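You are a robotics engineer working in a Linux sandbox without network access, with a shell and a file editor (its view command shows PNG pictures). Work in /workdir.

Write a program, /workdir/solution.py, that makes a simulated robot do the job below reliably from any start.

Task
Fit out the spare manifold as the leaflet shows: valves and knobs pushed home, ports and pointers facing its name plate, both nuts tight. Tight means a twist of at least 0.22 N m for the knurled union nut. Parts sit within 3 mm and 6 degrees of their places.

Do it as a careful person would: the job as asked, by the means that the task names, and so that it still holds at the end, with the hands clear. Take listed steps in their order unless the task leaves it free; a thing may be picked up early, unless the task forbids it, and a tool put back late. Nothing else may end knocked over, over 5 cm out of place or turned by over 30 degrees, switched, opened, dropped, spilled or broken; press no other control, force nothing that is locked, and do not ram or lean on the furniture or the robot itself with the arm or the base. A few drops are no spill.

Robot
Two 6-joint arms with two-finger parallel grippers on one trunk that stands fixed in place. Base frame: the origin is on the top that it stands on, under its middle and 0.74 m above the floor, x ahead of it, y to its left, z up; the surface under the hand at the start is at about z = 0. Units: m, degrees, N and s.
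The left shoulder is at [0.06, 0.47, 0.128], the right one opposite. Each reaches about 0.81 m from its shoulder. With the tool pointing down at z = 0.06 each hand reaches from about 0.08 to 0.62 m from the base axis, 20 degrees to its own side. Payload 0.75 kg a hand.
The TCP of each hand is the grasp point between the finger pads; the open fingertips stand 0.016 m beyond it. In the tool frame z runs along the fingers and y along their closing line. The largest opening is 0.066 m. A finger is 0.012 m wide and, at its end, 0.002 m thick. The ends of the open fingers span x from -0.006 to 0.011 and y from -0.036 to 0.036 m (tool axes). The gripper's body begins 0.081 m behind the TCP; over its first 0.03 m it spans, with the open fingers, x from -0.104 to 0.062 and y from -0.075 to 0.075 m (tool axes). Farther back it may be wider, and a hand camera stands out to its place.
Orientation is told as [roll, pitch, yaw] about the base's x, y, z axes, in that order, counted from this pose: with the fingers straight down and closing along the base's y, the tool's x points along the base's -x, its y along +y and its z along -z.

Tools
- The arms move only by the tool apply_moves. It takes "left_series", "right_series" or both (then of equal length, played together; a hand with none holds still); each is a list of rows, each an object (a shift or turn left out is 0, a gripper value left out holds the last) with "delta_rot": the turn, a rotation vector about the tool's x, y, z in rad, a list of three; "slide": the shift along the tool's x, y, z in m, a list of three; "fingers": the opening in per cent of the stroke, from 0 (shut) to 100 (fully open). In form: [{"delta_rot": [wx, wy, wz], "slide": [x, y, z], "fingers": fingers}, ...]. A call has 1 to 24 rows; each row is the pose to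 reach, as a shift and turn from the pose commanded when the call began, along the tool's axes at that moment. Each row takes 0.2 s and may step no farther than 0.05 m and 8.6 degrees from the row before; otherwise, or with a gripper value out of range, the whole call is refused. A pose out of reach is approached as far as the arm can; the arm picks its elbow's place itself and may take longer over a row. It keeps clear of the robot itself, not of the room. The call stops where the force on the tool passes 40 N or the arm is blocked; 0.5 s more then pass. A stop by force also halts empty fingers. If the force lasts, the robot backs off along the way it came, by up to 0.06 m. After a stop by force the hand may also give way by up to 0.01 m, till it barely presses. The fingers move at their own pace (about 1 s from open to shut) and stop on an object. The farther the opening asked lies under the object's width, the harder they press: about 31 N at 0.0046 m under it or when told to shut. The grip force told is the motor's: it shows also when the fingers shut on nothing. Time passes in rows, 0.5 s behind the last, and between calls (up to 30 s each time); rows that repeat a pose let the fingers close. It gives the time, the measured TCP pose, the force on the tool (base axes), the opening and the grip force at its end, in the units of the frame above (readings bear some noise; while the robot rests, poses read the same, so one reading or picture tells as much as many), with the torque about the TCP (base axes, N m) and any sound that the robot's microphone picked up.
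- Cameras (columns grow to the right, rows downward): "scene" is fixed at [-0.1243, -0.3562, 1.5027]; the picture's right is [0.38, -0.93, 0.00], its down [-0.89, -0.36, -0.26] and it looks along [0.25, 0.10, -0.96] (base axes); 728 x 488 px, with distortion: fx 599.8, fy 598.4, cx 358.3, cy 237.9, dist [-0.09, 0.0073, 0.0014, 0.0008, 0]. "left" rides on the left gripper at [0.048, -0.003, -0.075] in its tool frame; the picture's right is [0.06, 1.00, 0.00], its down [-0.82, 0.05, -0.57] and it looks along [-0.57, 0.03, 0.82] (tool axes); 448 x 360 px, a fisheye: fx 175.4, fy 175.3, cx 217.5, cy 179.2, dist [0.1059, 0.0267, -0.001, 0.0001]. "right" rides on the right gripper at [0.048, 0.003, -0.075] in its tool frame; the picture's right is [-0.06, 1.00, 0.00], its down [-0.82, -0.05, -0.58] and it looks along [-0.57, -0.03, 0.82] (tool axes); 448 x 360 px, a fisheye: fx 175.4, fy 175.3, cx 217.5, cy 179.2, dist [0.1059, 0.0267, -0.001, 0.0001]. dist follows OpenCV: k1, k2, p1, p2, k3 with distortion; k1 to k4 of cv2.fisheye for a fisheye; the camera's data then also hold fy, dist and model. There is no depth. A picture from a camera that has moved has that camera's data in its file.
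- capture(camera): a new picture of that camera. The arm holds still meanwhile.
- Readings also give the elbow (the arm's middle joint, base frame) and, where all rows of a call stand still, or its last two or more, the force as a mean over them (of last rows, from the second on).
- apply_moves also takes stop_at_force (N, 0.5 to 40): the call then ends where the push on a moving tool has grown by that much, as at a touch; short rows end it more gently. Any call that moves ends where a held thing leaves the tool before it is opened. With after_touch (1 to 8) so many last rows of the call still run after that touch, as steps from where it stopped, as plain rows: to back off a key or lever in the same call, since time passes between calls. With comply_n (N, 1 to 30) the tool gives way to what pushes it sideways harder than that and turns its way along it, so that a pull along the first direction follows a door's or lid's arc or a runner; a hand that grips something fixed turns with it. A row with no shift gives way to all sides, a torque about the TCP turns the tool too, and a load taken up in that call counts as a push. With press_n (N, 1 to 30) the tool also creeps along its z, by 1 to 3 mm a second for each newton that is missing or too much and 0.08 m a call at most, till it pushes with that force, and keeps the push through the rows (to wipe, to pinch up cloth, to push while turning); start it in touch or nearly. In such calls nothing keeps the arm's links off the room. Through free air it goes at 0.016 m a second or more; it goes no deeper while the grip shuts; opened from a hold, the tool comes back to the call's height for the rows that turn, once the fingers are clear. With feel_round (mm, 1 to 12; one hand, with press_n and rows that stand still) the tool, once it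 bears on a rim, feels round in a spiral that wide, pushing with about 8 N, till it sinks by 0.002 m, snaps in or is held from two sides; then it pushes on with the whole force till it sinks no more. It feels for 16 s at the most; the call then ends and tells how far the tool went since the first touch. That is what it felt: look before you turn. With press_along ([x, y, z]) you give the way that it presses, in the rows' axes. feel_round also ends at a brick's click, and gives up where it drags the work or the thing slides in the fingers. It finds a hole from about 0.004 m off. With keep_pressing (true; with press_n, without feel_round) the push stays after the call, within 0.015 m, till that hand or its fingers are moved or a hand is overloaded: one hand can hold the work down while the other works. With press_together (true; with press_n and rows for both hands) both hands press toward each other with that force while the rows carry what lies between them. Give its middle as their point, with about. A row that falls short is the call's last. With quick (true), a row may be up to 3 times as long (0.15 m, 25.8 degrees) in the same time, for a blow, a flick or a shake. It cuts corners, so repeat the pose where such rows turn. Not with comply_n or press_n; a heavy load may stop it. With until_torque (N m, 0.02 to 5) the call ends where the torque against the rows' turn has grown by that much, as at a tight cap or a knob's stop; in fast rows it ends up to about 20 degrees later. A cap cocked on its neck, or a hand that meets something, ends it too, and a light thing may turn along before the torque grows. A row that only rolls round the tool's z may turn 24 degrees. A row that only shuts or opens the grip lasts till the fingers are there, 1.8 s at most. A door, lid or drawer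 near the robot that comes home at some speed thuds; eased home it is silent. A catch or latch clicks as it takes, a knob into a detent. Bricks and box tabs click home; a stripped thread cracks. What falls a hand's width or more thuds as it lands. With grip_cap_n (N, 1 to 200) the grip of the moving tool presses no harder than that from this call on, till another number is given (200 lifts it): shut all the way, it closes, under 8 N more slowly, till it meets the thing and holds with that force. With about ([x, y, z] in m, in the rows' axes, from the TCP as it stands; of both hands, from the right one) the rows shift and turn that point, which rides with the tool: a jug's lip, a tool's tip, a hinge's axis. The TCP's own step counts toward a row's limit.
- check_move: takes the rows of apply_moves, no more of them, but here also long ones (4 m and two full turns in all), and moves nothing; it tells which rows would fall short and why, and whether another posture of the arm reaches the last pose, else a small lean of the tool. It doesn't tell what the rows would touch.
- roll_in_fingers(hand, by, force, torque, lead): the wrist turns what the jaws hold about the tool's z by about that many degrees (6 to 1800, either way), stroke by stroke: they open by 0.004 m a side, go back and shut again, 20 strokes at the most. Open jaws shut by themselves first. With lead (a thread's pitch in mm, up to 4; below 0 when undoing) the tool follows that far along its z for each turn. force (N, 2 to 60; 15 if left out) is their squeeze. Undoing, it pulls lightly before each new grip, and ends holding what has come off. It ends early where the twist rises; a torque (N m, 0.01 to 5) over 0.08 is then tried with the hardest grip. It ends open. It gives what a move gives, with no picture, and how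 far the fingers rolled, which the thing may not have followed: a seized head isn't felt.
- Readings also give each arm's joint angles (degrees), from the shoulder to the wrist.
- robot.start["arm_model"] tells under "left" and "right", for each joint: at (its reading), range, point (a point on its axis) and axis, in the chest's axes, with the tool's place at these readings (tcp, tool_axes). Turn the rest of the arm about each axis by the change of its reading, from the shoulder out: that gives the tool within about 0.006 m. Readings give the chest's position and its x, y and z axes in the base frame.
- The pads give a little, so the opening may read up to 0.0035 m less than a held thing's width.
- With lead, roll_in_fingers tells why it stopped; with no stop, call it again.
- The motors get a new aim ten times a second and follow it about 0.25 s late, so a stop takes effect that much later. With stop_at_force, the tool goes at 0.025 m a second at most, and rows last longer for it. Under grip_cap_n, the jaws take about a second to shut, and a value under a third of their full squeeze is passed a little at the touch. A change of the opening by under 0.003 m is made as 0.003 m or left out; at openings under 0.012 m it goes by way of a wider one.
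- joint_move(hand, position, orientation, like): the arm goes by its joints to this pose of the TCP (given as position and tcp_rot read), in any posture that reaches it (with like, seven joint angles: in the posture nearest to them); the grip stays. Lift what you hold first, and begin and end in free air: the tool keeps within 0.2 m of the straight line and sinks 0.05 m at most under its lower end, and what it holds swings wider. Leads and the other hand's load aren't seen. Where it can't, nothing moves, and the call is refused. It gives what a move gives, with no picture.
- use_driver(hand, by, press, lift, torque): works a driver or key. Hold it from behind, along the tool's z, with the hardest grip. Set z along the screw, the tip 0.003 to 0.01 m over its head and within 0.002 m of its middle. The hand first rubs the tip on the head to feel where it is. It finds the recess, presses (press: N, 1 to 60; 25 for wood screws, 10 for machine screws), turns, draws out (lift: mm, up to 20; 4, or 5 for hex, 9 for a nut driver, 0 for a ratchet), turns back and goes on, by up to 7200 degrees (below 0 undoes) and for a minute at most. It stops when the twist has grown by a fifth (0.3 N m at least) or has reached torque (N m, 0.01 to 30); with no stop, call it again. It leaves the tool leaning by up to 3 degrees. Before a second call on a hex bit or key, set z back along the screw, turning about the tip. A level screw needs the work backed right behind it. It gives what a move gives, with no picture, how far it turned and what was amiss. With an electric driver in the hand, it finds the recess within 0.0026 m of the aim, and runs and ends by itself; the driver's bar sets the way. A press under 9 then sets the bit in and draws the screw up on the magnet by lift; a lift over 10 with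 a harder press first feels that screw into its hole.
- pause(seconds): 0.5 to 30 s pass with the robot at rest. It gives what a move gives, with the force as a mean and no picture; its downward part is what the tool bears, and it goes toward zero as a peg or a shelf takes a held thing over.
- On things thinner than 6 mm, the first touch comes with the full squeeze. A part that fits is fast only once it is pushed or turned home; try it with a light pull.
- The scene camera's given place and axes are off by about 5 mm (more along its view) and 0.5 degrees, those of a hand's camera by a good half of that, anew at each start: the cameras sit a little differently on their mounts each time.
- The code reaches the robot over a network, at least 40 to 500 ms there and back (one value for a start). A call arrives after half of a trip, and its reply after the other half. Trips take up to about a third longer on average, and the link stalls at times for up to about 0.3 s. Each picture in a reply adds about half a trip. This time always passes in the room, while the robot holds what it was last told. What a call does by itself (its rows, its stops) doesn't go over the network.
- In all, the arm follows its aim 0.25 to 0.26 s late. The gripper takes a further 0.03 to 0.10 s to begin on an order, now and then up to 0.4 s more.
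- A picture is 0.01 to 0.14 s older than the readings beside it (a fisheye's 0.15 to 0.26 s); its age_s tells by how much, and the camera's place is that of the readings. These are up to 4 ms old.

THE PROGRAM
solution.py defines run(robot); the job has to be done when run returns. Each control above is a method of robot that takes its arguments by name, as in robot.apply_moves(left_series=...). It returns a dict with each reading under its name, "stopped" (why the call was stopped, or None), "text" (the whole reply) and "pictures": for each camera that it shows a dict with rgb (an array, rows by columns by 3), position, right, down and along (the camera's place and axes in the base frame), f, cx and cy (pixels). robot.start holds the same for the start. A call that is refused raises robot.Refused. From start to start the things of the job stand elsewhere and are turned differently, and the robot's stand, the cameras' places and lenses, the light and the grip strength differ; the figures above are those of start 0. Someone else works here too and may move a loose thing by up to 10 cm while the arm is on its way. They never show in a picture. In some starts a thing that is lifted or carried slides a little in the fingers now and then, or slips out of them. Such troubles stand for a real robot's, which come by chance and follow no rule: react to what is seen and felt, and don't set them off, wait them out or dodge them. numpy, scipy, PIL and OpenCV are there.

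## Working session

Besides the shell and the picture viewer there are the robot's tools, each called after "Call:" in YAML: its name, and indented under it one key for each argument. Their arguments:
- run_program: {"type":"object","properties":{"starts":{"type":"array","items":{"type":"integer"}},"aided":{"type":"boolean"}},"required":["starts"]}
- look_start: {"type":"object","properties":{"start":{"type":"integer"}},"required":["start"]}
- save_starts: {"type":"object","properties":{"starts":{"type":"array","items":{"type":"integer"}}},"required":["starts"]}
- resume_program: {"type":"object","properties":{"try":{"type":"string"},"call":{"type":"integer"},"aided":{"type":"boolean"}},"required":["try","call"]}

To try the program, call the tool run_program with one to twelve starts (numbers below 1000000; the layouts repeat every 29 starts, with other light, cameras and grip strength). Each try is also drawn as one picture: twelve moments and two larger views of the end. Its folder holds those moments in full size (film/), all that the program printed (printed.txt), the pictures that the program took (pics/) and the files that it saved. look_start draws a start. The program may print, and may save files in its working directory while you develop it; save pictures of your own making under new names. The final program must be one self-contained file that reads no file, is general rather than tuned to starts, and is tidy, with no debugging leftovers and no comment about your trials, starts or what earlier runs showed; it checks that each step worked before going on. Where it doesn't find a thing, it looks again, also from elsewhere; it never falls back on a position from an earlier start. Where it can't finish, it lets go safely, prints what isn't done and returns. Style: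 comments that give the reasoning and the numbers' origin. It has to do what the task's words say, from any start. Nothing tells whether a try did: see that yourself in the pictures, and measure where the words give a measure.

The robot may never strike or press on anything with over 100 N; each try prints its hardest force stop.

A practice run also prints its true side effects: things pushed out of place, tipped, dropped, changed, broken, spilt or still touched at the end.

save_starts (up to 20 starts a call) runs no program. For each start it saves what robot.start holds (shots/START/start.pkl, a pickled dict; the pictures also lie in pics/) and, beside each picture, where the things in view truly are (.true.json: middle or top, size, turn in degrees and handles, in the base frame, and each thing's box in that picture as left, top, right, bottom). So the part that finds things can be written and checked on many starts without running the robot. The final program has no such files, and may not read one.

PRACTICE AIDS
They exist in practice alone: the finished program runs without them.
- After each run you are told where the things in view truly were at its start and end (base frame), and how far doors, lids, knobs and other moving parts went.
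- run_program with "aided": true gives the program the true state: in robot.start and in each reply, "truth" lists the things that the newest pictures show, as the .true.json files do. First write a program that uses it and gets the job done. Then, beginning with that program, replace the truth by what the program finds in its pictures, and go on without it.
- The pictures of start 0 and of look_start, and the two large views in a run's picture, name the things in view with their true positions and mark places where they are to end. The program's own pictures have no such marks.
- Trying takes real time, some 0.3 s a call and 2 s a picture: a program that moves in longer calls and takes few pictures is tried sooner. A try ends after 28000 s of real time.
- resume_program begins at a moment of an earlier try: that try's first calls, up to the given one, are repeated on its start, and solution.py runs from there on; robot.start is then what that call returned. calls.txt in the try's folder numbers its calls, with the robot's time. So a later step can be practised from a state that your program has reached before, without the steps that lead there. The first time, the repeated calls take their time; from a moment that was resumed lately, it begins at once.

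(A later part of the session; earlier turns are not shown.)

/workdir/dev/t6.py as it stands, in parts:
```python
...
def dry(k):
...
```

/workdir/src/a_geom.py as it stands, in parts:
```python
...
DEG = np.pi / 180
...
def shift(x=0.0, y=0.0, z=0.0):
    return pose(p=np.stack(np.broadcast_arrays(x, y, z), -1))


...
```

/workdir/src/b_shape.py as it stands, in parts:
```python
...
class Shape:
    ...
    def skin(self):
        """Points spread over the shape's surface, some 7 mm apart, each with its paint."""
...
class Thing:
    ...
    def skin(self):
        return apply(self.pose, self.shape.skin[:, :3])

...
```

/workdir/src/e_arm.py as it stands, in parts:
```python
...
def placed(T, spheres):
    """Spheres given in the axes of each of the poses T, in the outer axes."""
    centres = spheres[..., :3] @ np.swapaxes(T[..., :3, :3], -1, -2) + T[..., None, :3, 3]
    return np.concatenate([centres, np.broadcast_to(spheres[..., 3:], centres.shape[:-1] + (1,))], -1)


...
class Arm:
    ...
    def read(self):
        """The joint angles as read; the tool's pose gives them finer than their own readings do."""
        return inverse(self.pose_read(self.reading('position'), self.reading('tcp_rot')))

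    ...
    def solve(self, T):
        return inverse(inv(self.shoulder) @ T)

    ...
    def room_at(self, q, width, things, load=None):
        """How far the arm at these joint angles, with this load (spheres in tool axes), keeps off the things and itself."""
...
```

```bash
cd /workdir; cat src/i_plan.py src/j_hand.py
```

```text
# ---------------------------------------------------------------------------------------------
# Planning: which hand takes a part, by which grasp, and where it sets it down.
# ---------------------------------------------------------------------------------------------

BACK, LIFT = 0.055, 0.05                       # the hand comes and goes along its z; a part is lifted straight up
NARROW, WIDE = 8 * MM, 16 * MM                 # how much wider than the part the fingers open
# The round bands by which a part can be held, in mm: place on its axis, width, how far the
# fingertips reach past the axis; and a cost for those that hold it less well.
BANDS = {'ring': [(0, 26, 4, 0), (0, 26, 2.5, 0.8)], 'nut': [(15, 40, 8, 0)],
         'plug': [(25, 13.9, 8, 0), (25, 13.9, 4.5, 0.6)], 'nipple': [(25, 13.4, 8, 0), (25, 13.4, 4.5, 0.6)],
         'valve': [(14, 30, 8, 0), (70, 30, 7, 0.8)], 'knob': [(7, 28.8, 5.5, 0), (-12, 9.5, 4.5, 1.5)]}
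GRASP = np.dtype([('pose', float, (4, 4)), ('height', float), ('width', float), ('cost', float)])
TURNS = np.arange(-165, 181, 15) * DEG


def grasp_table(poses, height, width, cost=0.0):
    """Grasps as records: the tool's pose in the part's axes, the band's place and width, and the cost."""
    table = np.zeros(len(poses), GRASP)
    table['pose'], table['height'], table['width'], table['cost'] = poses, height, width, cost
    return table


@functools.cache
def grasps_of(kind):
    """The fingers close across a band, from any side and at any lean to its axis, wherever they clear the part itself."""
    side, lean = (a.ravel() for a in np.meshgrid(TURNS, TURNS))
    part, tables = [Thing(kind, SHAPES[kind], np.eye(4))], []
    for height, width, reach, cost in BANDS[kind]:
        poses = shift(z=height * MM) @ yaw(side) @ pitch(np.pi + lean) @ shift(-PAD_X * MM, 0, (reach - TIP_Z) * MM)
        # A lean above 0 puts the camera on the side of the part's foot, where it sees less of the seat.
        table = grasp_table(poses, height * MM, width * MM, cost + 0.3 * ramp(abs(lean), 0, np.pi / 2) * (1 + (lean > 0)))
        for wider, back, least in ((0, 0, -0.3), (NARROW, 0, 2), (NARROW, 12, 2), (NARROW, 24, 2)):
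            hand = np.vstack([fingers_at(width * MM + wider), BODY])
            table = table[gaps(placed(table['pose'] @ shift(z=-back * MM), hand), part, bench=False).min(1) > least * MM]
        tables.append(table)
    return np.concatenate(tables)


def hold_costs(arm, poses, grasps, things, lift=LIFT):
    """What it costs to hold a part at each of the poses (rows) by each of the grasps (columns); inf where it can't be."""
    tools = (poses[:, None] @ grasps['pose']).reshape(-1, 4, 4)
    widths = np.tile(grasps['width'], len(poses)) + NARROW
    cost = np.full(len(tools), np.inf)
    downward = np.flatnonzero(tools[:, 2, 2] < 0.05)
    for some in np.array_split(downward, len(downward) // 400 + 1):
        q = arm.solve(tools[some])
        some, q = some[joint_margin(q) > 0], q[joint_margin(q) > 0]
        some = some[arm.room_at(q, widths[some], things) > 0.3 * MM]
        # The way in along the tool's z, and the way up.
        way = np.concatenate([tools[some, None] @ shift(z=-BACK * np.array([0.07, 0.25, 0.6, 1])),
                              shift(z=lift * np.array([0.4, 1])) @ tools[some, None]], 1)
        q = arm.solve(way)
        spare = arm.room_at(q, widths[some, None], things).min(1)
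        smooth = np.ptp(q, axis=1).max(1) < 40 * DEG
        total = strain(q).max(1) + 4 * ramp(spare, 9 * MM, 0) ** 2 + 0.6 * ramp(tools[some, 2, 2], -1, 0)
        cost[some] = np.where(smooth & (spare > 0.3 * MM), total, np.inf)
    return cost.reshape(len(poses), len(grasps))


def holds_of(room, part, things):
    """Each arm with the best grasps by which it can take the part, the taking added to their cost."""
    holds = []
    for arm in room.arms:
        grasps = grasps_of(part.kind).copy()
        grasps['cost'] += hold_costs(arm, part.pose[None], grasps, things)[0]
        grasps = grasps[np.argsort(grasps['cost'])[:80]]
        holds.append((arm, grasps[np.isfinite(grasps['cost'])]))
    return holds


def taking_cost(holds):
    return min(grasps['cost'].min(initial=np.inf) for _, grasps in holds)


class Goals:
    """Poses at which a part may be let go, each with a cost; above them by entry, it can first touch something."""

    def __init__(self, poses, costs, entry):
        self.poses, self.costs, self.entry = poses, costs, entry

    def rate(self, arm, grasps, things):
        return hold_costs(arm, self.poses, grasps, things, self.entry + 0.015) + self.costs[:, None] + grasps['cost']


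class Plan:
    def __init__(self, cost=np.inf, arm=None, grasp=None, goals=None):
        self.cost, self.arm, self.grasp, self.goals = cost, arm, grasp, goals


def cheapest(plans):
    return min(plans, key=lambda plan: plan.cost, default=Plan())


def direct_plan(room, holds, goals, things):
    """The best way to one of the goals; holds lists the arms, each with the grasps that it could have."""
    plans = []
    for arm, grasps in holds:
        costs = goals.rate(arm, grasps, things).min(0, initial=np.inf)
        if len(costs):
            plans.append(Plan(costs.min() + 0.3 * (arm is not room.working), arm, grasps[costs.argmin()], goals))
    return cheapest(plans)


def free_places(room, kind, things, off_manifold=0.0, count=300):
    """Random places on the bare bench where such a part could be put down; half of them lie where both hands reach."""
    ways = [way for way in RESTS[kind] if np.isfinite(way[1])]
    # A part that has slid so that it fits none of its rests is lowered as it hangs.
    ways += [(grounded(arm.load.at(arm.tool @ arm.load.pose)), 8) for arm in room.arms if arm.load]
    poses, costs = (np.array(column) for column in zip(*(ways[i] for i in room.random.integers(len(ways), size=4 * count))))
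    x, y, turned = room.random.uniform((-0.24, -0.42, -np.pi), (0.2, 0.42, np.pi), (4 * count, 3)).T
    y[::2] = y[::2] / 3 + room.arms[0].base[1, 3]
    poses = shift(x, y) @ yaw(turned) @ poses
    outline = placed(poses, SHAPES[kind].skin[::3, :3])[..., :3] * (1, 1, 0)
    spare = np.minimum(*(gaps(outline + z * EZ, things, bench=False).min(1) for z in (3 * MM, 30 * MM)))
    free = np.flatnonzero((spare > 10 * MM) & (abs(x) > 2.5 * off_manifold))[:count]
    return Goals(poses[free], costs[free] + ramp(spare[free], 20 * MM, 10 * MM), 3 * MM)


def staging_plan(room, kind, holds, goals, things):
    """The best way to put a part down so that it can be taken on to the goals, by either hand and a new grasp."""
    places = free_places(room, kind, things)
    there = np.min([places.rate(arm, grasps, things).min(1, initial=np.inf) for arm, grasps in holds], 0)
    shoulder = min((arm.shoulder[:3, 3] for arm in room.arms), key=lambda at: norm(at - goals.poses[0, :3, 3]))
    too_far = 20 * np.maximum(norm(places.poses[:, :3, 3] - shoulder) - 0.52, 0)
    best = np.argsort(there + too_far)[:min(np.isfinite(there).sum(), 40)]
    onward = [15 + too_far[best]]                # where no grasp leads on, it has at least come nearer
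    for arm in room.arms:
        take = hold_costs(arm, places.poses[best], grasps_of(kind), things)
        used = np.flatnonzero(np.isfinite(take).any(0))
        onward.append((take[:, used] + goals.rate(arm, grasps_of(kind)[used], things).min(0)).min(1, initial=np.inf))
    # Each further grasp is one more chance of a slip.
    return direct_plan(room, holds, Goals(places.poses[best], places.costs[best] + np.min(onward, 0) + 2, places.entry), things)


def plan_for(room, kind, holds, goals, things):
    plan = direct_plan(room, holds, goals, things)
    return plan if plan.cost < 6 else cheapest([plan, staging_plan(room, kind, holds, goals, things)])
# ---------------------------------------------------------------------------------------------
# Handling a part: taking it, seeing how it sits in the fingers, and setting it down.
# ---------------------------------------------------------------------------------------------

HOVER = 12 * MM                                # a carried part stops this far above its first touch
# Where a part catches on a rim, it is tried again so far to the side (mm).
OFFSETS = [(0, 0), (0, 0), (1.4, 0), (-1.4, 0), (0, 1.4), (0, -1.4)]


def lose(room, part):
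    """The part isn't where it was thought to be: look for it round there."""
    room.parts.remove(part)
    search_near(room, part.middle)
    raise Trouble(f'a {part.kind} was not where it had been seen')


def review(room, view, part):
    """Someone may have moved a part: see that those round this one are still there."""
    for other in room.parts[:]:
        if other is not part and other.middle[2] < 0.06 and norm(other.middle - part.middle) < 0.15:
            others = room.things(other)
            if visible(view, other, others) > 0.9 and sureness(refit([view], other, others, 3, 5)) < 0.45:
                lose(room, other)


def inspect(room, part, unlike=()):
    """Look at a loose part closely, and take over how it really lies."""
    view = room.look_at(part.middle, 0.17, unlike=unlike, slant=25 * DEG)
    if view is None:
        return []
    views, others = [view, *unlike], room.things(part)
    seen = recognise(views, [], others, part)
    if sureness(seen) < 1 and not unlike:
        return inspect(room, part, views)
    if sureness(seen) < 0.7:
        lose(room, part)
    part.pose = seen.pose
    review(room, view, part)
    return views


def opening_for(arm, tool, width, things):
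    """The widest opening round a part of that width that leaves the fingers as much room as a narrow one."""
    openings = width + np.linspace(WIDE, NARROW, 5)
    spare = arm.room_at(arm.solve(tool @ shift(z=-np.array([0.004, 0.015, 0.03]))), openings[:, None], things).min(1)
    return openings[np.argmax(spare >= min(spare[-1], 5 * MM) - 0.2 * MM)]


def close_in(arm, tool, back):
    """From so far back along its z, bring the tool to that pose; where something is in the way, back out."""
    arm.settle(tool @ shift(z=-back), 0.8 * MM, 3)
    arm.settle(tool, 1.2 * MM, 2, pace=8 * MM, free=False)
    if arm.miss(tool) > 3.5 * MM:
        arm.line(tool @ shift(z=-BACK))
        raise Trouble('the fingers met something')


def let_go(arm, opening):
    arm.grip(opening)
    arm.line(arm.tool @ shift(z=-BACK), pace=12 * MM, rest=1, free=False)


def take(room, arm, part, grasp, views):
    """Grip the part and lift it. The last look, along the fingers, leaves little of the arm's errors between hand and part."""
    others = room.things(part)
    opening = opening_for(arm, part.pose @ grasp['pose'], grasp['width'], others)
    room.travel(arm, arm.solve(part.pose @ grasp['pose'] @ shift(z=-BACK)), opening, rest=1)
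    view = room.look(arm)
    seen = refit([view], refit([view, *views], part, others, 2, 5), others, 1.5, 2)
    if sureness(seen) < 0.6:
        lose(room, part)
    part.pose, tool = seen.pose, seen.pose @ grasp['pose']
    if arm.room_at(arm.solve(tool), opening, others) < 0.5 * MM:      # keep the fingertips off what it lies on
        tool = tool @ shift(z=-1.5 * MM)
    close_in(arm, tool, 0.032)
    arm.grip(0)
    if not -7 * MM < arm.width - grasp['width'] < 4 * MM:            # the pads give by up to 3.5 mm
        let_go(arm, max(opening, arm.width + NARROW))
        raise Trouble(f'the fingers did not close on the {part.kind} as planned')
    room.parts.remove(part)
    arm.load, arm.grasp = part, grasp
    part.pose = inv(arm.tool) @ part.pose
    arm.line(shift(z=LIFT) @ arm.tool, pace=10 * MM, rest=1, free=False)
    measure_load(room, arm)


def check_load(arm):
    if arm.width < arm.grasp['width'] / 2:
        kind, arm.load = arm.load.kind, None
        raise Trouble(f'a {kind} slipped out of the fingers')


def measure_load(room, arm):
    """See how the part sits in the fingers; gives that as a grasp."""
    check_load(arm)
    view, load = room.look(arm), arm.load
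    # The pads centre the band and set the axis square to the closing line; it may slide and pivot between them.
    band, axis = apply(load.pose, arm.grasp['height'] * EZ), unit(load.pose[:3, 2] * (1, 0, 1))
    pads = arm.tool @ pose(np.c_[np.cross(EY, axis), EY, axis], band * (1, 0, 1))
    guess = load.at(arm.tool @ shift(*band * (1, 0, 1)) @ pose(swing(load.pose[:3, 2], axis)) @ shift(*-band) @ load.pose)

    def fitted(start, mm, degrees):
        stiffness = known_to((mm, 0.3, mm), (1.5, degrees, 2 * degrees), inv(pads) @ guess.pose)
        return rated([view], fit([view], start, stiffness, (10, 6, 3, 2), room.things(), guess.pose), room.things())

    seen = fitted(guess, 2, 3)
    if sureness(seen) < 0.9:
        tries = sweep([view], guess, pads, spread_of((5, 0.3, 5), (1, 15, 15)), room.things())[:3]
        seen = max([seen] + [fitted(start, 6, 15) for start in tries], key=lambda part: part.quality * (1 + 0.15 * (part is seen)))
    load.pose = inv(arm.tool) @ seen.pose
    return grasp_table(inv(load.pose)[None], arm.grasp['height'], arm.grasp['width'])


def sink(arm, tool, entry):
    """Lower the tool to that pose in short steps; it presses with 0.7 N for each mm that it is held up."""
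    for height in np.append(np.arange(entry - 5 * MM, 2 * MM, -7 * MM), -0.5 * MM):
        if arm.line(shift(z=height) @ tool, pace=4 * MM, free=False) or arm.tool[2, 3] - tool[2, 3] > height + 3.5 * MM:
            return False
    return True


def put(room, arm, goals):
    """Set the held part down at the best of the goals and let go; gives it."""
    part, things = arm.load, room.things()
    grasp = grasp_table(inv(part.pose)[None], arm.grasp['height'], arm.grasp['width'])
    costs = goals.rate(arm, grasp, things)[:, 0]
    if not np.isfinite(costs).any():
        raise Trouble(f'the {part.kind} sits in the fingers so that it cannot be set down there')
    goal = goals.poses[costs.argmin()]
    room.travel(arm, arm.solve(shift(z=goals.entry + HOVER) @ goal @ inv(part.pose)), rest=1)
    for dx, dy in OFFSETS:
        grasp = measure_load(room, arm)
        tool = shift(dx * MM, dy * MM) @ goal @ inv(part.pose)
        if arm.room_at(arm.solve(tool), arm.width, things) < -1.5 * MM or joint_margin(arm.solve(tool)) < -3 * DEG:
            raise Trouble(f'the {part.kind} has slid in the fingers')
        arm.settle(shift(z=goals.entry + 4 * MM) @ tool, 0.6 * MM, 4)
        if sink(arm, tool, goals.entry):
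            break
        arm.line(shift(z=goals.entry + HOVER) @ tool, pace=8 * MM, rest=1, free=False)
    else:
        raise Trouble(f'the {part.kind} did not go down into its place')
    check_load(arm)
    arm.load, part.pose = None, goal
    room.parts.append(part)
    let_go(arm, opening_for(arm, tool, arm.grasp['width'], things))
    return part
```

```bash
cd /workdir; cat src/k_job.py src/l_run.py dev/t6.py dev/lib.py dev/x_log.py dev/both.sh dev/build.py
```

```text
# ---------------------------------------------------------------------------------------------
# The job: the leaflet's steps, each checked before the next.
# ---------------------------------------------------------------------------------------------

# Heights of a part's origin over the bench in mm: at its first touch, where it is let go, where
# it then rests, and when it is fast. The fingertips meet the port before a ring is seated.
HEIGHTS = {'ring': (96, 94.5, 92, 92), 'nipple': (98, 94, 94, 94), 'plug': (98, 94, 94, 94), 'nut': (134, 87, 87, 80.7),
           'valve': (88.3, 72.5, 72.5, 66.2), 'knob': (165, 151, 151, 145)}
TOPS = {'valve': VALVE_LENGTH * MM, 'knob': 17.7 * MM}
PITCH, STROKE = 2 * MM, 300 * DEG              # the nuts' thread; how far the wrist turns in one grip
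TIGHT = 0.36                                   # N m: the 0.22 asked, and up to 0.14 that the wrist's friction adds to the reading


class Seat:
    """A place on the manifold, and how far the work there has got."""

    def __init__(self, kind, y, name, under=None):
        self.kind, self.y, self.name, self.under = kind, y * MM, name, under
        self.entry, self.release, self.loose, self.home = np.array(HEIGHTS[kind]) * MM
        self.part, self.pushed, self.done, self.tries = None, False, False, 0

    def pose_at(self, z, turned=0.0):
        """Ports and pointers face the name plate, at -x."""
        return shift(0, self.y, z) @ yaw(np.pi + turned)

    def turned(self):
        return 0.0 if is_round(self.kind) else wrap(heading(self.part.pose[:3, 0]) - np.pi)

    def goals(self, things):
        """The part may be set on at any turn from which it can be turned home past its neighbours."""
        poses = self.pose_at(self.release, TURNS)
        if is_round(self.kind):
            return Goals(poses, np.zeros(len(TURNS)), self.entry - self.release)
        beside = [thing for thing in things if thing.kind == self.kind and abs(thing.pose[1, 3] - self.y) > 0.02]
        touch = TURNS[gaps(placed(poses, SHAPES[self.kind].skin[:, :3])[..., :3], beside).min(1) < 3 * MM]
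        free = (TURNS > touch[touch < 0].max(initial=-9)) & (TURNS < touch[touch > 0].min(initial=9))
        return Goals(poses[free], (0.1 * abs(TURNS) + 0.5 * (TURNS != 0))[free], self.entry - self.release)


def make_seats():
    """In the leaflet's order; left and right as seen from the name plate's side."""
    rings = [Seat('ring', PORT_Y, 'left centring ring'), Seat('ring', -PORT_Y, 'right centring ring')]
    ends = [Seat('nipple', PORT_Y, 'hose nipple', rings[0]), Seat('plug', -PORT_Y, 'blanking plug', rings[1])]
    nuts = [Seat('nut', PORT_Y, 'left union nut', ends[0]), Seat('nut', -PORT_Y, 'right union nut', ends[1])]
    valves = [Seat('valve', y, f'valve {n + 1}') for n, y in enumerate(SPIGOT_YS)]
    knobs = [Seat('knob', y, f'knob {n + 1}', valves[n]) for n, y in enumerate(SPIGOT_YS)]
    return rings + ends + nuts + valves + knobs


def examine(room, seat, height):
    """See from two sides that the seat's part stands on its axis at about that height; gives its true height."""
    part, others = seat.part, room.things(seat.part)
    views = [room.look(room.working)]
    for _ in range(2):
        view = room.look_at(part.middle, 0.15, unlike=views, slant=50 * DEG)
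        views += [view] if view else []
        good = sharpest(views, part, others)
        seen = refit(good, part.at(seat.pose_at(height, seat.turned())), others, (2, 2, 4), (3, 3, 10), (10, 6, 3, 2))
        if sureness(seen) < 0.9:
            seen = max([seen, *shaken(good, seen, others)], key=lambda fitted: fitted.quality * (1 + 0.15 * (fitted is seen)))
        beside, tilt = norm(seen.pose[:2, 3] - (0, seat.y)), angle_between(seen.pose[:3, 2], EZ)
        seated = beside < 2.5 * MM and tilt < 7 * DEG and seat.home - 3 * MM < seen.pose[2, 3] < seat.loose + 2.5 * MM
        if seated and sureness(seen) > 0.6:
            part.pose = seat.pose_at(seen.pose[2, 3], heading(seen.pose[:3, 0]) - np.pi)
            return seen.pose[2, 3]
    seat.part, seat.pushed, seat.done = None, False, False
    if sureness(seen) < 0.6:
        lose(room, part)
    part.pose = seen.pose
    raise Trouble(f'the {seat.name} does not sit right')


def move(room, part, planner):
    """Look at a loose part, take it and set it down as the planner says; gives the goals that it went to."""
    views = inspect(room, part)
    things = room.things(part)
    plan = planner(holds_of(room, part, things), things)
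    if np.isinf(plan.cost):
        raise Trouble(f'no hand can take the {part.kind} and set it down')
    take(room, plan.arm, part, plan.grasp, views)
    put(room, plan.arm, plan.goals)
    return plan.goals


def bring(room, seat, loose):
    """Take the handiest of the loose parts to the seat, or a stage nearer to it."""
    def cost(part):
        things = room.things(part)
        holds = holds_of(room, part, things)
        # Parts are taken from the seat's own side first, which leaves the others to the seats still to come.
        return min(direct_plan(room, holds, goals, things).cost, taking_cost(holds) + 8) - 3 * np.sign(seat.y) * part.middle[1] + part.troubles

    goals = seat.goals(room.things())
    part = min(loose, key=cost) if len(loose) > 1 else loose[0]
    part.troubles += 1
    if move(room, part, lambda holds, things: plan_for(room, seat.kind, holds, goals, things)) is goals:
        seat.part = part
        examine(room, seat, seat.loose)
        seat.done = seat.loose == seat.home
    part.troubles -= 1


def from_above(room, seat, height, opening, turns, sides=(0, 180, 15, -15, 165, -165), aside=0.0):
    """Bring a hand over the seat, on one of these sides of the part, so that it can follow the part through these turns.
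    Gives the arm and the tool's pose with its fingertips at that height and its z on the seat's axis, or aside of it."""
    grasps = grasp_table(yaw(np.array(sides) * DEG) @ pitch(np.pi) @ shift(-aside, 0, -TIP_Z * MM), 0, opening - NARROW)
    poses, things = seat.pose_at(height, np.array(turns)), room.things(seat.part)
    costs = np.array([hold_costs(arm, poses, grasps, things).max(0) + 0.2 * (arm is not room.working) for arm in room.arms])
    if np.isinf(costs.min()):
        raise Trouble(f'no hand reaches the {seat.name} from above')
    which, side = np.unravel_index((costs + 0.02 * np.arange(len(sides))).argmin(), costs.shape)
    arm, tool = room.arms[which], poses[0] @ grasps['pose'][side]
    room.travel(arm, arm.solve(tool @ shift(z=-BACK)), opening, rest=1)
    room.look(arm)
    return arm, tool


def turn_home(room, seat):
    """Turn a valve or knob by its top till it faces the name plate."""
    height, opening = seat.part.pose[2, 3], BANDS[seat.kind][0][1] * MM + WIDE
    arm, tool = from_above(room, seat, height + TOPS[seat.kind] - 14 * MM, opening, np.linspace(seat.turned(), 0, 19))
    close_in(arm, tool, 0.022)
    arm.grip(0)
    arm.line(arm.tool @ yaw(seat.turned()), rest=1, free=False, until_torque=0.3)
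    let_go(arm, opening)
    seat.part.pose = seat.pose_at(height)
    examine(room, seat, height)


def push_home(room, seat):
    """Push with the fingertips, since a grip slides at about the force that is needed. On a valve they stand on either side of its bore."""
    top = seat.loose + TOPS[seat.kind]
    arm, tool = from_above(room, seat, top, 0.02 if seat.kind == 'valve' else 0.0, [0.0], aside=PAD_X * MM)
    arm.settle(tool @ shift(z=-5 * MM), 0.7 * MM, 4)
    arm.line(tool, free=False)
    for force in (12, 18, 24, 30):
        stopped = arm.send([arm.aim] * 9, press_n=force)
        snapped = 'snap' in str(room.link.readings.get('heard'))
        if stopped or snapped:
            break
    # The command has crept up to 45 mm below the tool, by an amount that isn't told.
    arm.send([arm.aim @ shift(z=-back) for back in np.arange(1, 7) * 0.016])
    arm.jump_to(arm.reading('position'), arm.reading('tcp_rot'))
    height = examine(room, seat, seat.home if snapped else seat.loose)
    seat.pushed = height < seat.home + (4 if snapped else 2) * MM
    if not seat.pushed:
        raise Trouble(f'the {seat.name} did not go home')


def run_down(arm, tool, turn):
    """One stroke of the wrist with the nut in the grip; tells whether it met a rising twist."""
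    for angle in np.linspace(0, STROKE, 5)[1:]:
        goal = tool @ yaw(angle) @ shift(z=PITCH * angle / (2 * np.pi))
        if arm.line(goal, turn=turn, free=False, until_torque=0.2) or arm.reading('ft_torque')[2] > 0.3:
            return True
    return False


def tighten(arm, tool):
    """A seated nut's twist rises by 0.04 N m a degree, so it is turned in small steps; gives the largest twist."""
    twists = []
    for angle in np.arange(3, 28, 3) * DEG:
        stopped = arm.line(tool @ yaw(angle), rest=1, free=False)
        twists.append(arm.reading('ft_torque')[2])
        if stopped or twists[-1] > TIGHT + 0.08:
            break
    return max(twists)


def screw_down(room, seat):
    """Turn the nut with the wrist, stroke by stroke, till it is tight."""
    opening = BANDS['nut'][0][1] * MM + 12 * MM
    arm, tool = from_above(room, seat, seat.loose + 5 * MM, opening, [0.0], TURNS / DEG)
    tool = tool @ yaw(-STROKE / 2 - arm.solve(tool)[5])
    if arm.room_at(arm.solve(tool @ yaw(np.linspace(0, STROKE, 21))), opening, room.things(seat.part)).min() < MM:
        raise Trouble(f'the hand has no room to turn the {seat.name}')
    room.travel(arm, arm.solve(tool @ shift(z=-BACK)), rest=1)
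    room.look(arm)
    close_in(arm, tool, 0.028)
    seated, twist = False, 0.0
    for stroke in range(9):
        arm.grip(0)
        if seated:
            seated, twist = False, tighten(arm, tool)
        else:
            # It seats after about three turns. The stop comes 0.25 s late, so from then on the wrist goes slowly.
            seated = run_down(arm, tool, (7.5 if stroke < 2 else 4) * DEG)
        if twist > TIGHT:
            break
        arm.grip(opening)
        arm.swing_to(arm.solve(tool), free=False)
        arm.settle(tool, 0.9 * MM, 3)
    let_go(arm, opening)
    height = examine(room, seat, seat.home)
    seat.done = twist > TIGHT and height < seat.home + 3 * MM
    if not seat.done:
        raise Trouble(f'the {seat.name} is not tight: {twist:.2f} N m')


def fasten(room, seat):
    """The next step for a part that stands at its seat."""
    if seat.kind == 'nut':
        screw_down(room, seat)
    elif abs(seat.turned()) > (4.5 if seat.pushed else 3) * DEG:
        turn_home(room, seat)
    elif not seat.pushed:
        push_home(room, seat)
    else:
        seat.done = True


def put_aside(room, arm, seat):
    """After a trouble, put down what the hand still holds, so that it can be taken anew."""
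    holds, things = [(arm, measure_load(room, arm))], room.things()
    plan = staging_plan(room, arm.load.kind, holds, seat.goals(things), things)
    if np.isinf(plan.cost):
        raise Trouble(f'there is no place to put the {arm.load.kind} down')
    put(room, arm, plan.goals)


def in_the_way(room, loose, fitted):
    """A loose part that the hands could hardly take once the fitted ones stand on the manifold, or None."""
    for part in loose:
        if norm(np.maximum(abs(part.middle[:2]) - (0, PORT_Y), 0)) < 0.13 and not part.looked_after:
            part.looked_after = True
            now, later = (taking_cost(holds_of(room, part, room.things(part) + more)) for more in ([], fitted))
            if later > max(5, now + 1.5):
                return part
    return None


def work(room, seats):
    """Always do the first step that is still open, from what is known now; each seat gets a limited number of tries."""
    fitted = [Thing(seat.kind, SHAPES[seat.kind], seat.pose_at(seat.home)) for seat in seats]
    searches = 0
    while seat := next((s for s in seats if not s.done and s.tries < 16 and (s.under is None or s.under.done)), None):
        seat.tries += 1
        loose = [part for part in room.parts if not any(part is s.part for s in seats)]
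        holding = [arm for arm in room.arms if arm.load]
        searches *= bool(missing(room))
        try:
            if holding:
                put_aside(room, holding[0], seat)
            elif missing(room) and searches < 3:
                searches += 1
                search_again(room, searches - 1)
            elif seat.part:
                fasten(room, seat)
            elif part := in_the_way(room, loose, fitted):
                move(room, part, lambda holds, things: direct_plan(room, holds, free_places(room, part.kind, things + fitted, 0.04), things))
            elif mine := [part for part in loose if part.kind == seat.kind]:
                bring(room, seat, mine)
        except Trouble as trouble:
            print(f'{seat.name}: {trouble}')
def run(robot):
    room, seats = Room(robot), make_seats()
    try:
        views = survey(room)
        find_scenery(room, views)
        search(room, views)
        del views
        work(room, seats)
        room.park(room.working)
    except (Trouble, robot.Refused) as trouble:
        print(f'Stopped: {trouble}')
    left = [seat.name for seat in seats if not seat.done]
    print(f'Not done: {", ".join(left)}' if left else 'The manifold is fitted out.')
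"""kinematic dry run of the job on cached layouts, vision stubbed"""
import lib
from lib import *
def parts_of(k,room,V):
    f='/workdir/cache/parts%d.pkl'%k
    if not os.path.exists(f):
        keep=lib.close_views; lib.close_views=lambda room,p,d,n:V
        search(room,V); lib.close_views=keep
        pickle.dump([(p.kind,p.pose) for p in room.parts],open(f,'wb'))
    room.parts=[Thing(n,SHAPES[n],T) for n,T in pickle.load(open(f,'rb'))]
def dry(k):
    room,V,tr=cached(k); parts_of(k,room,V); rob=room.link.robot; out=[]
    if missing(room):
        for t in tr:
            if NAMES.get(t['name'])=='nipple' and 'nipple' in missing(room): room.parts.append(Thing('nipple',SHAPES['nipple'],shift(*t['at'][:2],.004)))
    lib.SLACK[:]=0; lib.SAG[:]=0
    for a in room.arms: a.jump_to(room.parked(a))
    class FV:
        def __init__(s,arm): s.eye=(arm.tool@arm.mount)[:3,3]
    room.look=lambda arm:FV(arm)
    def refit_(views,part,*a,**k): p=part.at(part.pose); p.quality=1; return p
    lib.refit=refit_; lib.recognise=lambda v,g,o,e:refit_(v,e); lib.review=lambda *a:None; lib.sharpest=lambda v,*a:v
    lib.measure_load=lambda room,arm:grasp_table(inv(arm.load.pose)[None],arm.grasp['height'],arm.grasp['width'])
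    def take_(room,arm,part,grasp,views):
        rob.w=float(grasp['width']); G=grasp['pose']; lean=angle_between(-G[:3,2],EZ)/DEG
        out.append('%s%s(%.0f,%.0f|h%.0f l%.0f c%.1f)'%(part.kind[:2],arm.name[0].upper(),*part.middle[:2]*1e3,grasp['height']*1e3,lean,grasp['cost'])); TAKE(room,arm,part,grasp,views)
    def put_(room,arm,goals):
        g=grasp_table(inv(arm.load.pose)[None],arm.grasp['height'],arm.grasp['width']); c=(goals.rate(arm,g,room.things())[:,0]); i=c.argmin(); p=PUT(room,arm,goals)
        out[-1]+='>%.1f'%(c[i]-goals.costs[i])+('' if p.pose[2,3]>.06 else ' STAGE(%.0f,%.0f,%.1f)'%(*p.middle[:2]*1e3,goals.costs[i])); return p
    lib.take=take_; lib.put=put_
    am=Kin.apply_moves
    def moves(**o):
        r=am(rob,**o); rob.state['heard']='snap' if 'press_n' in o else None
        for h in('left','right'):
            if rob.state[h+'_width']==0: rob.state[h+'_width']=rob.w
            rob.state[h+'_ft_torque']=[0,0,.5]
        return r
    rob.apply_moves=moves
    seats=make_seats(); t=time.process_time(); lib.print=lambda s:out.append('!!'+s)
    work(room,seats)
    return out,[s.name for s in seats if not s.done],rob,time.process_time()-t
TAKE,PUT=lib.take,lib.put
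if __name__=='__main__':
    for k in map(int,sys.argv[2:]):
        saved=dict(lib.__dict__); out,left,rob,t=dry(k); lib.__dict__.update(saved)
        import re
        hard=[o for o in out if '!!' in o or 'STAGE' in o or max(float(x) for x in re.findall(r'(?:c|>)(\d+\.\d)',o))>4]
        print(k,'moves',len(out),'t %.0f calls %d cpu %.0f'%(rob.t,rob.calls,t),'LEFT' if left else '',left or '',' '.join(out if sys.argv[1]=='all' else hard[:12]),flush=True)
import sys,pickle,glob,json,time,os
sys.path.insert(0,'/workdir/dev')
for _f in sorted(glob.glob('/workdir/src/*.py')): exec(compile(open(_f).read(),_f,'exec'))
np.set_printoptions(precision=2,suppress=True,linewidth=200)
SU=spread_of(1,1)
def load_log(path):
    out=[]
    with open(path+'/log.pkl','rb') as f:
        while True:
            try: out.append(pickle.load(f))
            except EOFError: return out
def overlay(view,items,s=3,box=None,gamma=0.7,flip=False):
    im=(255*(view.rgb[...,::-1]/255.)**gamma).astype(np.uint8); im=cv2.resize(im,None,fx=s,fy=s,interpolation=cv2.INTER_CUBIC)
    for uv,col in items:
        for u in uv: cv2.circle(im,(int(round(((u[0]+.5)*s-.5)*16)),int(round(((u[1]+.5)*s-.5)*16))),12,col,-1,cv2.LINE_AA,4)
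    if box is not None: im=im[int(max(0,box[1])*s):int(box[3]*s),int(max(0,box[0])*s):int(box[2]*s)]
    return im[::-1,::-1].copy() if flip else im
def tile(ims,cols,size,path='/tmp/a.png',names=None):
    out=[]
    for i,im in enumerate(ims):
        o=np.zeros((size[1],size[0],3),np.uint8)
        if im.size:
            f=min(size[0]/im.shape[1],size[1]/im.shape[0]); im=cv2.resize(im,None,fx=f,fy=f,interpolation=cv2.INTER_AREA if f<1 else cv2.INTER_CUBIC)[:size[1],:size[0]]; o[:im.shape[0],:im.shape[1]]=im
        if names: cv2.putText(o,str(names[i]),(3,14),0,.45,(0,0,255),1,cv2.LINE_AA)
        out.append(o)
    while len(out)%cols: out.append(np.zeros_like(out[0]))
    cv2.imwrite(path,np.vstack([np.hstack(out[i:i+cols]) for i in range(0,len(out),cols)]))
class End(BaseException): pass
class Replay:
    """Plays a log back, whatever the program asks: moves return the readings before the next capture."""
    class Refused(Exception): pass
    def __init__(s,path): s.L=load_log(path); s.start=s.L[0][2]; s.i=1
    def __getattr__(s,n):
        def f(**k):
            if s.i>=len(s.L): raise End()
            m,kk,r=s.L[s.i][:3]
            if m!=n: raise End('diverged at %d: %s vs %s'%(s.i,n,m))
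            s.i+=1; return r
        return f
class Kin:
    """A robot without physics or pictures, for trying the motion planning."""
    class Refused(Exception): pass
    def __init__(s,start):
        s.start=start; s.state=dict(start); s.t=0; s.calls=0; s.aim={}
    def _set(s,h,T):
        s.aim[h]=T; R=T[:3,:3]@about(1,np.pi); s.state=dict(s.state)
        s.state[h+'_position']=T[:3,3]; s.state[h+'_tcp_rot']=np.array([np.arctan2(R[2,1],R[2,2]),-np.arcsin(R[2,0]),np.arctan2(R[1,0],R[0,0])])/DEG
        s.state['stopped']=None; s.state['t']=s.t; return s.state
    def joint_move(s,hand,position,orientation): s.t+=3; return s._set(hand,upright_tool(*position))
    def pause(s,seconds): s.t+=seconds; return s.state
    def capture(s,camera): return {'pictures':{camera:s.start['pictures'][camera]}}
    def apply_moves(s,left_series=None,right_series=None,**o):
        h='left' if left_series else 'right'; rows=left_series or right_series; s.t+=.2*len(rows)+.7; s.calls+=1; last=np.eye(4)
        for r in rows:
            T=nudged(np.eye(4),np.r_[r['slide'],r['delta_rot']]); d=step_between(last,T); last=T
            assert norm(d[:3])<=.05 and (norm(d[3:])<=8.6*DEG or norm(d[3:5])<1e-4 and abs(d[5])<24*DEG),d
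            if 'fingers' in r: s.state[h+'_width']=r['fingers']*FULL_OPENING/100
        return s._set(h,s.aim[h]@last)
NAMES={'centring ring':'ring','hose nipple':'nipple','blanking plug':'plug','manifold y valve':'valve','cream stem knob':'knob','knurled union nut':'nut'}
def truth_of(L,first=False):
    """all things that the log's replies named: {(name,centre): entry}"""
    out={}
    for n,k,r in (l[:3] for l in L):
        T=r.get('truth') or []
        for t in (T if isinstance(T,list) else T.get('things',[])): out[(t['name'],tuple(t['centre']))]=t
    return list(out.values())
def man_y(L):
    for t in truth_of(L):
        if t['name']=='new cartridge': return t['centre'][1]-.42
        if t['name']=='red clamp bar': return t['centre'][1]-.57
def survey_of(path):
    r=Replay(path); room=Room(r); views=survey(room); return room,views,r.L
def layout_path(k): return glob.glob('/workdir/runs/01[567]_start%d'%k)[0]
def cached(k):
    """room (with scenery), views, truth (bench frame) of the aided survey of layout k"""
    f='/workdir/cache/%d.pkl'%k
    if not os.path.exists(f):
        room,V,L=survey_of(layout_path(k)); find_scenery(room,V); sc=room.fixed[4:]; assert len(sc)==6; tr=truth_of(L); y=man_y(L)
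        for t in tr: t['at']=np.array(t['centre'])-(.28,y,0)
        arms=[(a.base,a.errors,a.sightings,a.mount,a.sag) for a in room.arms]
        vs=[({'rgb':v.rgb,'f':v.focal[0],'fy':v.focal[1],'cx':v.centre[0],'cy':v.centre[1],'dist':v.dist,'model':'fisheye' if v.fisheye else 'x','right':v.pose[:3,0],'down':v.pose[:3,1],'along':v.pose[:3,2],'position':v.pose[:3,3]},v.clear,[(a.shape.cones,a.shape.marks,a.pose) for a in v.arms]) for v in V]
        os.makedirs('/workdir/cache',exist_ok=True); pickle.dump((L[0][2],arms,vs,[(s.pose,s.share) for s in sc],tr),open(f,'wb'))
    start,arms,vs,sc,tr=pickle.load(open(f,'rb')); room=Room(Kin(start)); V=[]
    for a,s in zip(room.arms,arms): a.base,a.errors,a.sightings,a.mount,a.sag=s; a.jump_to(room.parked(a))
    for p,c,A in vs:
        v=View(p); v.clear=c; V.append(v)
        for cones,marks,T in A: s=Shape(40); s.cones=cones; s.marks=marks; v.arms.append(Thing('arm',s,T))
    room.fixed=[MANIFOLD,Thing('mast', Shape(20).lathe([(50, 0), (50, 45), (36, 70), (36, 900)]), room.arms[0].base)]+[a.foot() for a in room.arms]
    for (t,_),(T,sh) in zip(make_scenery(),sc): t=t.at(T); t.share=sh; room.fixed.append(t)
    return room,V,tr
import pickle, time, resource
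np.set_printoptions(precision=2, suppress=True, linewidth=200)
SU = spread_of(1, 1)
class Logged:
    def __init__(s, r):
        s.r = r; s.start = r.start; s.Refused = r.Refused; s.f = open('log.pkl', 'wb'); s.n = 0; pickle.dump(('start', {}, r.start), s.f)
    def __getattr__(s, n):
        def f(**k):
            r = getattr(s.r, n)(**k); s.n += 1; pickle.dump((n, k, r), s.f); s.f.flush(); return r
        return f
def usage(): return 'cpu %.0f s, %d MB' % (time.process_time(), resource.getrusage(resource.RUSAGE_SELF).ru_maxrss // 1024)
#!/bin/bash
# both.sh script: runs it on the even and odd layouts in parallel
export OMP_NUM_THREADS=1; cd /workdir/dev
python $1 /tmp/p1 $(seq 0 2 28) > /tmp/o1 2>&1 &  python $1 /tmp/p2 $(seq 1 2 27) > /tmp/o2 2>&1; wait; sort -n /tmp/o1 /tmp/o2
python - <<'E'
from lib import *
if os.path.exists('/tmp/p1'):
    a=[pickle.load(open(f,'rb')) for f in ('/tmp/p1','/tmp/p2')]; ims=a[0][0]+a[1][0]; names=a[0][1]+a[1][1]
    if ims: tile(ims[:48],8,(190,190),names=names)
    os.remove('/tmp/p1')
E
"""build.py [extra files]: concatenates src/*.py (+ extras) into solution.py"""
import sys,glob
parts=[open(f).read().strip('\n') for f in sorted(glob.glob('/workdir/src/*.py'))+sys.argv[1:]]
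open('/workdir/solution.py','w').write('\n\n\n'.join(parts)+'\n')
```

```bash
cd /workdir; export OMP_NUM_THREADS=1
python - <<'E'
import re
p='src/e_arm.py'; s=open(p).read()
s=s.replace('''    """Spheres given in the axes of each of the poses T, in the outer axes."""
    centres = spheres[..., :3] @ np.swapaxes(T[..., :3, :3], -1, -2) + T[..., None, :3, 3]
    return np.concatenate([centres, np.broadcast_to(spheres[..., 3:], centres.shape[:-1] + (1,))], -1)''','''    """Points or spheres given in the axes of each of the poses T, in the outer axes."""
    centres, radii = spheres[..., :3] @ np.swapaxes(T[..., :3, :3], -1, -2) + T[..., None, :3, 3], spheres[..., 3:]
    return np.concatenate([centres, np.broadcast_to(radii, centres.shape[:-1] + radii.shape[-1:])], -1)''')
open(p,'w').write(s)
p='src/i_plan.py'; s=open(p).read()
s=s.replace("SHAPES[kind].skin[::3, :3])[..., :3] * (1, 1, 0)","SHAPES[kind].skin[::3, :3]) * (1, 1, 0)")
open(p,'w').write(s)
p='src/k_job.py'; s=open(p).read()
s=s.replace("SHAPES[self.kind].skin[:, :3])[..., :3], beside","SHAPES[self.kind].skin[:, :3]), beside")
open(p,'w').write(s)
E
cd dev; time python t6.py all 0
```

```text
Traceback (most recent call last):
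  File "/workdir/dev/t6.py", line 45, in <module>
    saved=dict(lib.__dict__); out,left,rob,t=dry(k); lib.__dict__.update(saved)
                                             ~~~^^^
  File "/workdir/dev/t6.py", line 40, in dry
    work(room,seats)
    ~~~~^^^^^^^^^^^^
  File "/workdir/src/k_job.py", line 250, in work
    move(room, part, lambda holds, things: direct_plan(room, holds, free_places(room, part.kind, things + fitted, 0.04), things))
    ~~~~^^^^^^^^^^^^^^^^^^^^^^^^^^^^^^^^^^^^^^^^^^^^^^^^^^^^^^^^^^^^^^^^^^^^^^^^^^^^^^^^^^^^^^^^^^^^^^^^^^^^^^^^^^^^^^^^^^^^^^^^^
  File "/workdir/src/k_job.py", line 80, in move
    take(room, plan.arm, part, plan.grasp, views)
    ~~~~^^^^^^^^^^^^^^^^^^^^^^^^^^^^^^^^^^^^^^^^^
  File "/workdir/dev/t6.py", line 26, in take_
    out.append('%s%s(%.0f,%.0f|h%.0f l%.0f c%.1f)'%(part.kind[:2],arm.name[0].upper(),*part.middle[:2]*1e3,grasp['height']*1e3,lean,grasp['cost'])); TAKE(room,arm,part,grasp,views)
                                                                                                                                                     ~~~~^^^^^^^^^^^^^^^^^^^^^^^^^^^
  File "/workdir/src/j_hand.py", line 66, in take
    opening = opening_for(arm, part.pose @ grasp['pose'], grasp['width'], others)
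  File "/workdir/src/j_hand.py", line 45, in opening_for
    spare = arm.room_at(arm.solve(tool @ shift(z=-np.array([0.004, 0.015, 0.03]))), openings[:, None], things).min(1)
            ~~~~~~~~~~~^^^^^^^^^^^^^^^^^^^^^^^^^^^^^^^^^^^^^^^^^^^^^^^^^^^^^^^^^^^^^^^^^^^^^^^^^^^^^^^^^^^^^^^
  File "/workdir/src/e_arm.py", line 181, in room_at
    hand = np.concatenate([placed(T, fingers_at(width)), placed(T, rigid)], -2)
ValueError: all the input arrays must have same number of dimensions, but the array at index 0 has 4 dimension(s) and the array at index 1 has 3 dimension(s)

real	0m1.445s
user	0m1.301s
sys	0m0.108s
```

```bash
cd /workdir; export OMP_NUM_THREADS=1
python - <<'E'
p='src/j_hand.py'; s=open(p).read()
s=s.replace('''    spare = arm.room_at(arm.solve(tool @ shift(z=-np.array([0.004, 0.015, 0.03]))), openings[:, None], things).min(1)
''','''    q = arm.solve(tool @ shift(z=-np.array([0.004, 0.015, 0.03])))
    spare = np.array([arm.room_at(q, opening, things).min() for opening in openings])
''')
open(p,'w').write(s)
E
cd dev; time python t6.py all 0
```

```text
Traceback (most recent call last):
  File "/workdir/dev/t6.py", line 45, in <module>
    saved=dict(lib.__dict__); out,left,rob,t=dry(k); lib.__dict__.update(saved)
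                                             ~~~^^^
  File "/workdir/dev/t6.py", line 40, in dry
    work(room,seats)
    ~~~~^^^^^^^^^^^^
  File "/workdir/src/k_job.py", line 252, in work
    bring(room, seat, mine)
    ~~~~~^^^^^^^^^^^^^^^^^^
  File "/workdir/src/k_job.py", line 96, in bring
    if move(room, part, lambda holds, things: plan_for(room, seat.kind, holds, goals, things)) is goals:
       ~~~~^^^^^^^^^^^^^^^^^^^^^^^^^^^^^^^^^^^^^^^^^^^^^^^^^^^^^^^^^^^^^^^^^^^^^^^^^^^^^^^^^^^
  File "/workdir/src/k_job.py", line 80, in move
    take(room, plan.arm, part, plan.grasp, views)
    ~~~~^^^^^^^^^^^^^^^^^^^^^^^^^^^^^^^^^^^^^^^^^
  File "/workdir/dev/t6.py", line 26, in take_
    out.append('%s%s(%.0f,%.0f|h%.0f l%.0f c%.1f)'%(part.kind[:2],arm.name[0].upper(),*part.middle[:2]*1e3,grasp['height']*1e3,lean,grasp['cost'])); TAKE(room,arm,part,grasp,views)
                                                                                                                                                     ~~~~^^^^^^^^^^^^^^^^^^^^^^^^^^^
  File "/workdir/src/j_hand.py", line 68, in take
    room.travel(arm, arm.solve(part.pose @ grasp['pose'] @ shift(z=-BACK)), opening, rest=1)
    ~~~~~~~~~~~^^^^^^^^^^^^^^^^^^^^^^^^^^^^^^^^^^^^^^^^^^^^^^^^^^^^^^^^^^^^^^^^^^^^^^^^^^^^^
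  File "/workdir/src/f_room.py", line 82, in travel
    if arm.swing_to(q, width=width, rest=rest if q is legs[-1] else 0):
       ~~~~~~~~~~~~^^^^^^^^^^^^^^^^^^^^^^^^^^^^^^^^^^^^^^^^^^^^^^^^^^^
  File "/workdir/src/e_arm.py", line 285, in swing_to
    return self.follow(between(self.q, q, 0.04, 7.5 * DEG)[1:], **options)
           ~~~~~~~~~~~^^^^^^^^^^^^^^^^^^^^^^^^^^^^^^^^^^^^^^^^^^^^^^^^^^^^
  File "/workdir/src/e_arm.py", line 257, in follow
    stopped = self.send(forward(np.array(commands[1:] + commands[-1:] * rest)), width, **options)
  File "/workdir/src/e_arm.py", line 239, in send
    stopped = self.link.call('apply_moves', **{f'{self.name}_series': rows}, **options)['stopped']
              ~~~~~~~~~~~~~~^^^^^^^^^^^^^^^^^^^^^^^^^^^^^^^^^^^^^^^^^^^^^^^^^^^^^^^^^^^
  File "/workdir/src/e_arm.py", line 105, in call
    self.readings = getattr(self.robot, name)(**arguments)
                    ~~~~~~~~~~~~~~~~~~~~~~~~~^^^^^^^^^^^^^
  File "/workdir/dev/t6.py", line 33, in moves
    r=am(rob,**o); rob.state['heard']='snap' if 'press_n' in o else None
  File "/workdir/dev/lib.py", line 56, in apply_moves
    assert norm(d[:3])<=.05 and (norm(d[3:])<=8.6*DEG or norm(d[3:5])<1e-4 and abs(d[5])<24*DEG),d
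           ^^^^^^^^^^^^^^^^^^^^^^^^^^^^^^^^^^^^^^^^^^^^^^^^^^^^^^^^^^^^^^^^^^^^^^^^^^^^^^^^^^^^^
AssertionError: [ 0.   -0.01 -0.    0.03  0.04  0.32]

real	0m12.363s
user	0m11.672s
sys	0m0.688s
```

```bash
cd /workdir/dev; export OMP_NUM_THREADS=1
cat > /tmp/dbg.py <<'E'
import sys; sys.path.insert(0,'/workdir/dev')
import t6, traceback
from lib import *
try: t6.dry(0)
except AssertionError:
    tb=sys.exc_info()[2]
    while tb:
        f=tb.tb_frame
        if f.f_code.co_name=='follow':
            L=f.f_locals; print(np.array(L['commands'])[:6]/DEG); print(L['start']/DEG); print(L['goals'][:3]/DEG); print(L['self'].aim); print(len(L['commands']))
        if f.f_code.co_name=='send': print(f.f_locals['first'], np.array(f.f_locals['steps']))
        tb=tb.tb_next
E
python /tmp/dbg.py
```

```text
[[-68.81 -42.38 159.88 -51.99 103.06 -65.98]
 [-66.94 -40.91 160.03 -53.4  103.17 -45.91]
 [-65.08 -39.43 160.18 -54.82 103.29 -25.85]
 [-63.21 -37.96 160.33 -56.24 103.4   -5.78]
 [-61.35 -36.48 160.48 -57.66 103.51  14.28]
 [-59.49 -35.01 160.64 -59.08 103.63  34.35]]
[  70.89   72.52   11.23  -65.     81.7  -116.82]
[[  69.24   71.11   13.35  -63.68   81.01 -111.92]
 [  67.59   69.69   15.47  -62.36   80.32 -107.03]
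 [  65.93   68.28   17.6   -61.05   79.63 -102.13]]
[[-0.45  0.07 -0.89 -0.14]
 [-0.18  0.97  0.17 -0.07]
 [ 0.87  0.24 -0.43  0.04]
 [ 0.    0.    0.    1.  ]]
70
0 [[ 0.   -0.01 -0.    0.03  0.04  0.32]
 [ 0.01 -0.01 -0.01  0.07  0.07  0.64]
 [ 0.01 -0.02 -0.01  0.13  0.08  0.96]
 [ 0.01 -0.03 -0.01  0.2   0.07  1.28]
 [ 0.02 -0.03 -0.02  0.27  0.05  1.6 ]
 [ 0.02 -0.04 -0.02  0.35 -0.    1.91]
 [ 0.02 -0.05 -0.03  0.43 -0.08  2.23]
 [ 0.02 -0.05 -0.04  0.51 -0.19  2.53]
 [ 0.02 -0.06 -0.04  0.57 -0.35  2.83]
 [ 0.02 -0.07 -0.05 -0.58  0.52 -2.96]
 [ 0.02 -0.07 -0.06 -0.49  0.62 -2.63]
 [ 0.02 -0.08 -0.06 -0.37  0.71 -2.31]
 [ 0.02 -0.09 -0.07 -0.25  0.78 -1.98]
 [ 0.02 -0.09 -0.08 -0.1   0.83 -1.66]
 [ 0.02 -0.08 -0.06 -0.08  0.77 -1.6 ]
 [ 0.02 -0.07 -0.05 -0.07  0.72 -1.54]
 [ 0.01 -0.06 -0.03 -0.05  0.67 -1.48]
 [ 0.01 -0.05 -0.02 -0.04  0.62 -1.41]
 [ 0.   -0.04 -0.   -0.04  0.57 -1.34]
 [-0.   -0.03  0.01 -0.03  0.52 -1.27]
 [-0.01 -0.02  0.03 -0.03  0.47 -1.2 ]
 [-0.01 -0.    0.04 -0.04  0.42 -1.12]
 [-0.02  0.01  0.05 -0.04  0.38 -1.05]
 [-0.03  0.02  0.06 -0.05  0.34 -0.97]]
```

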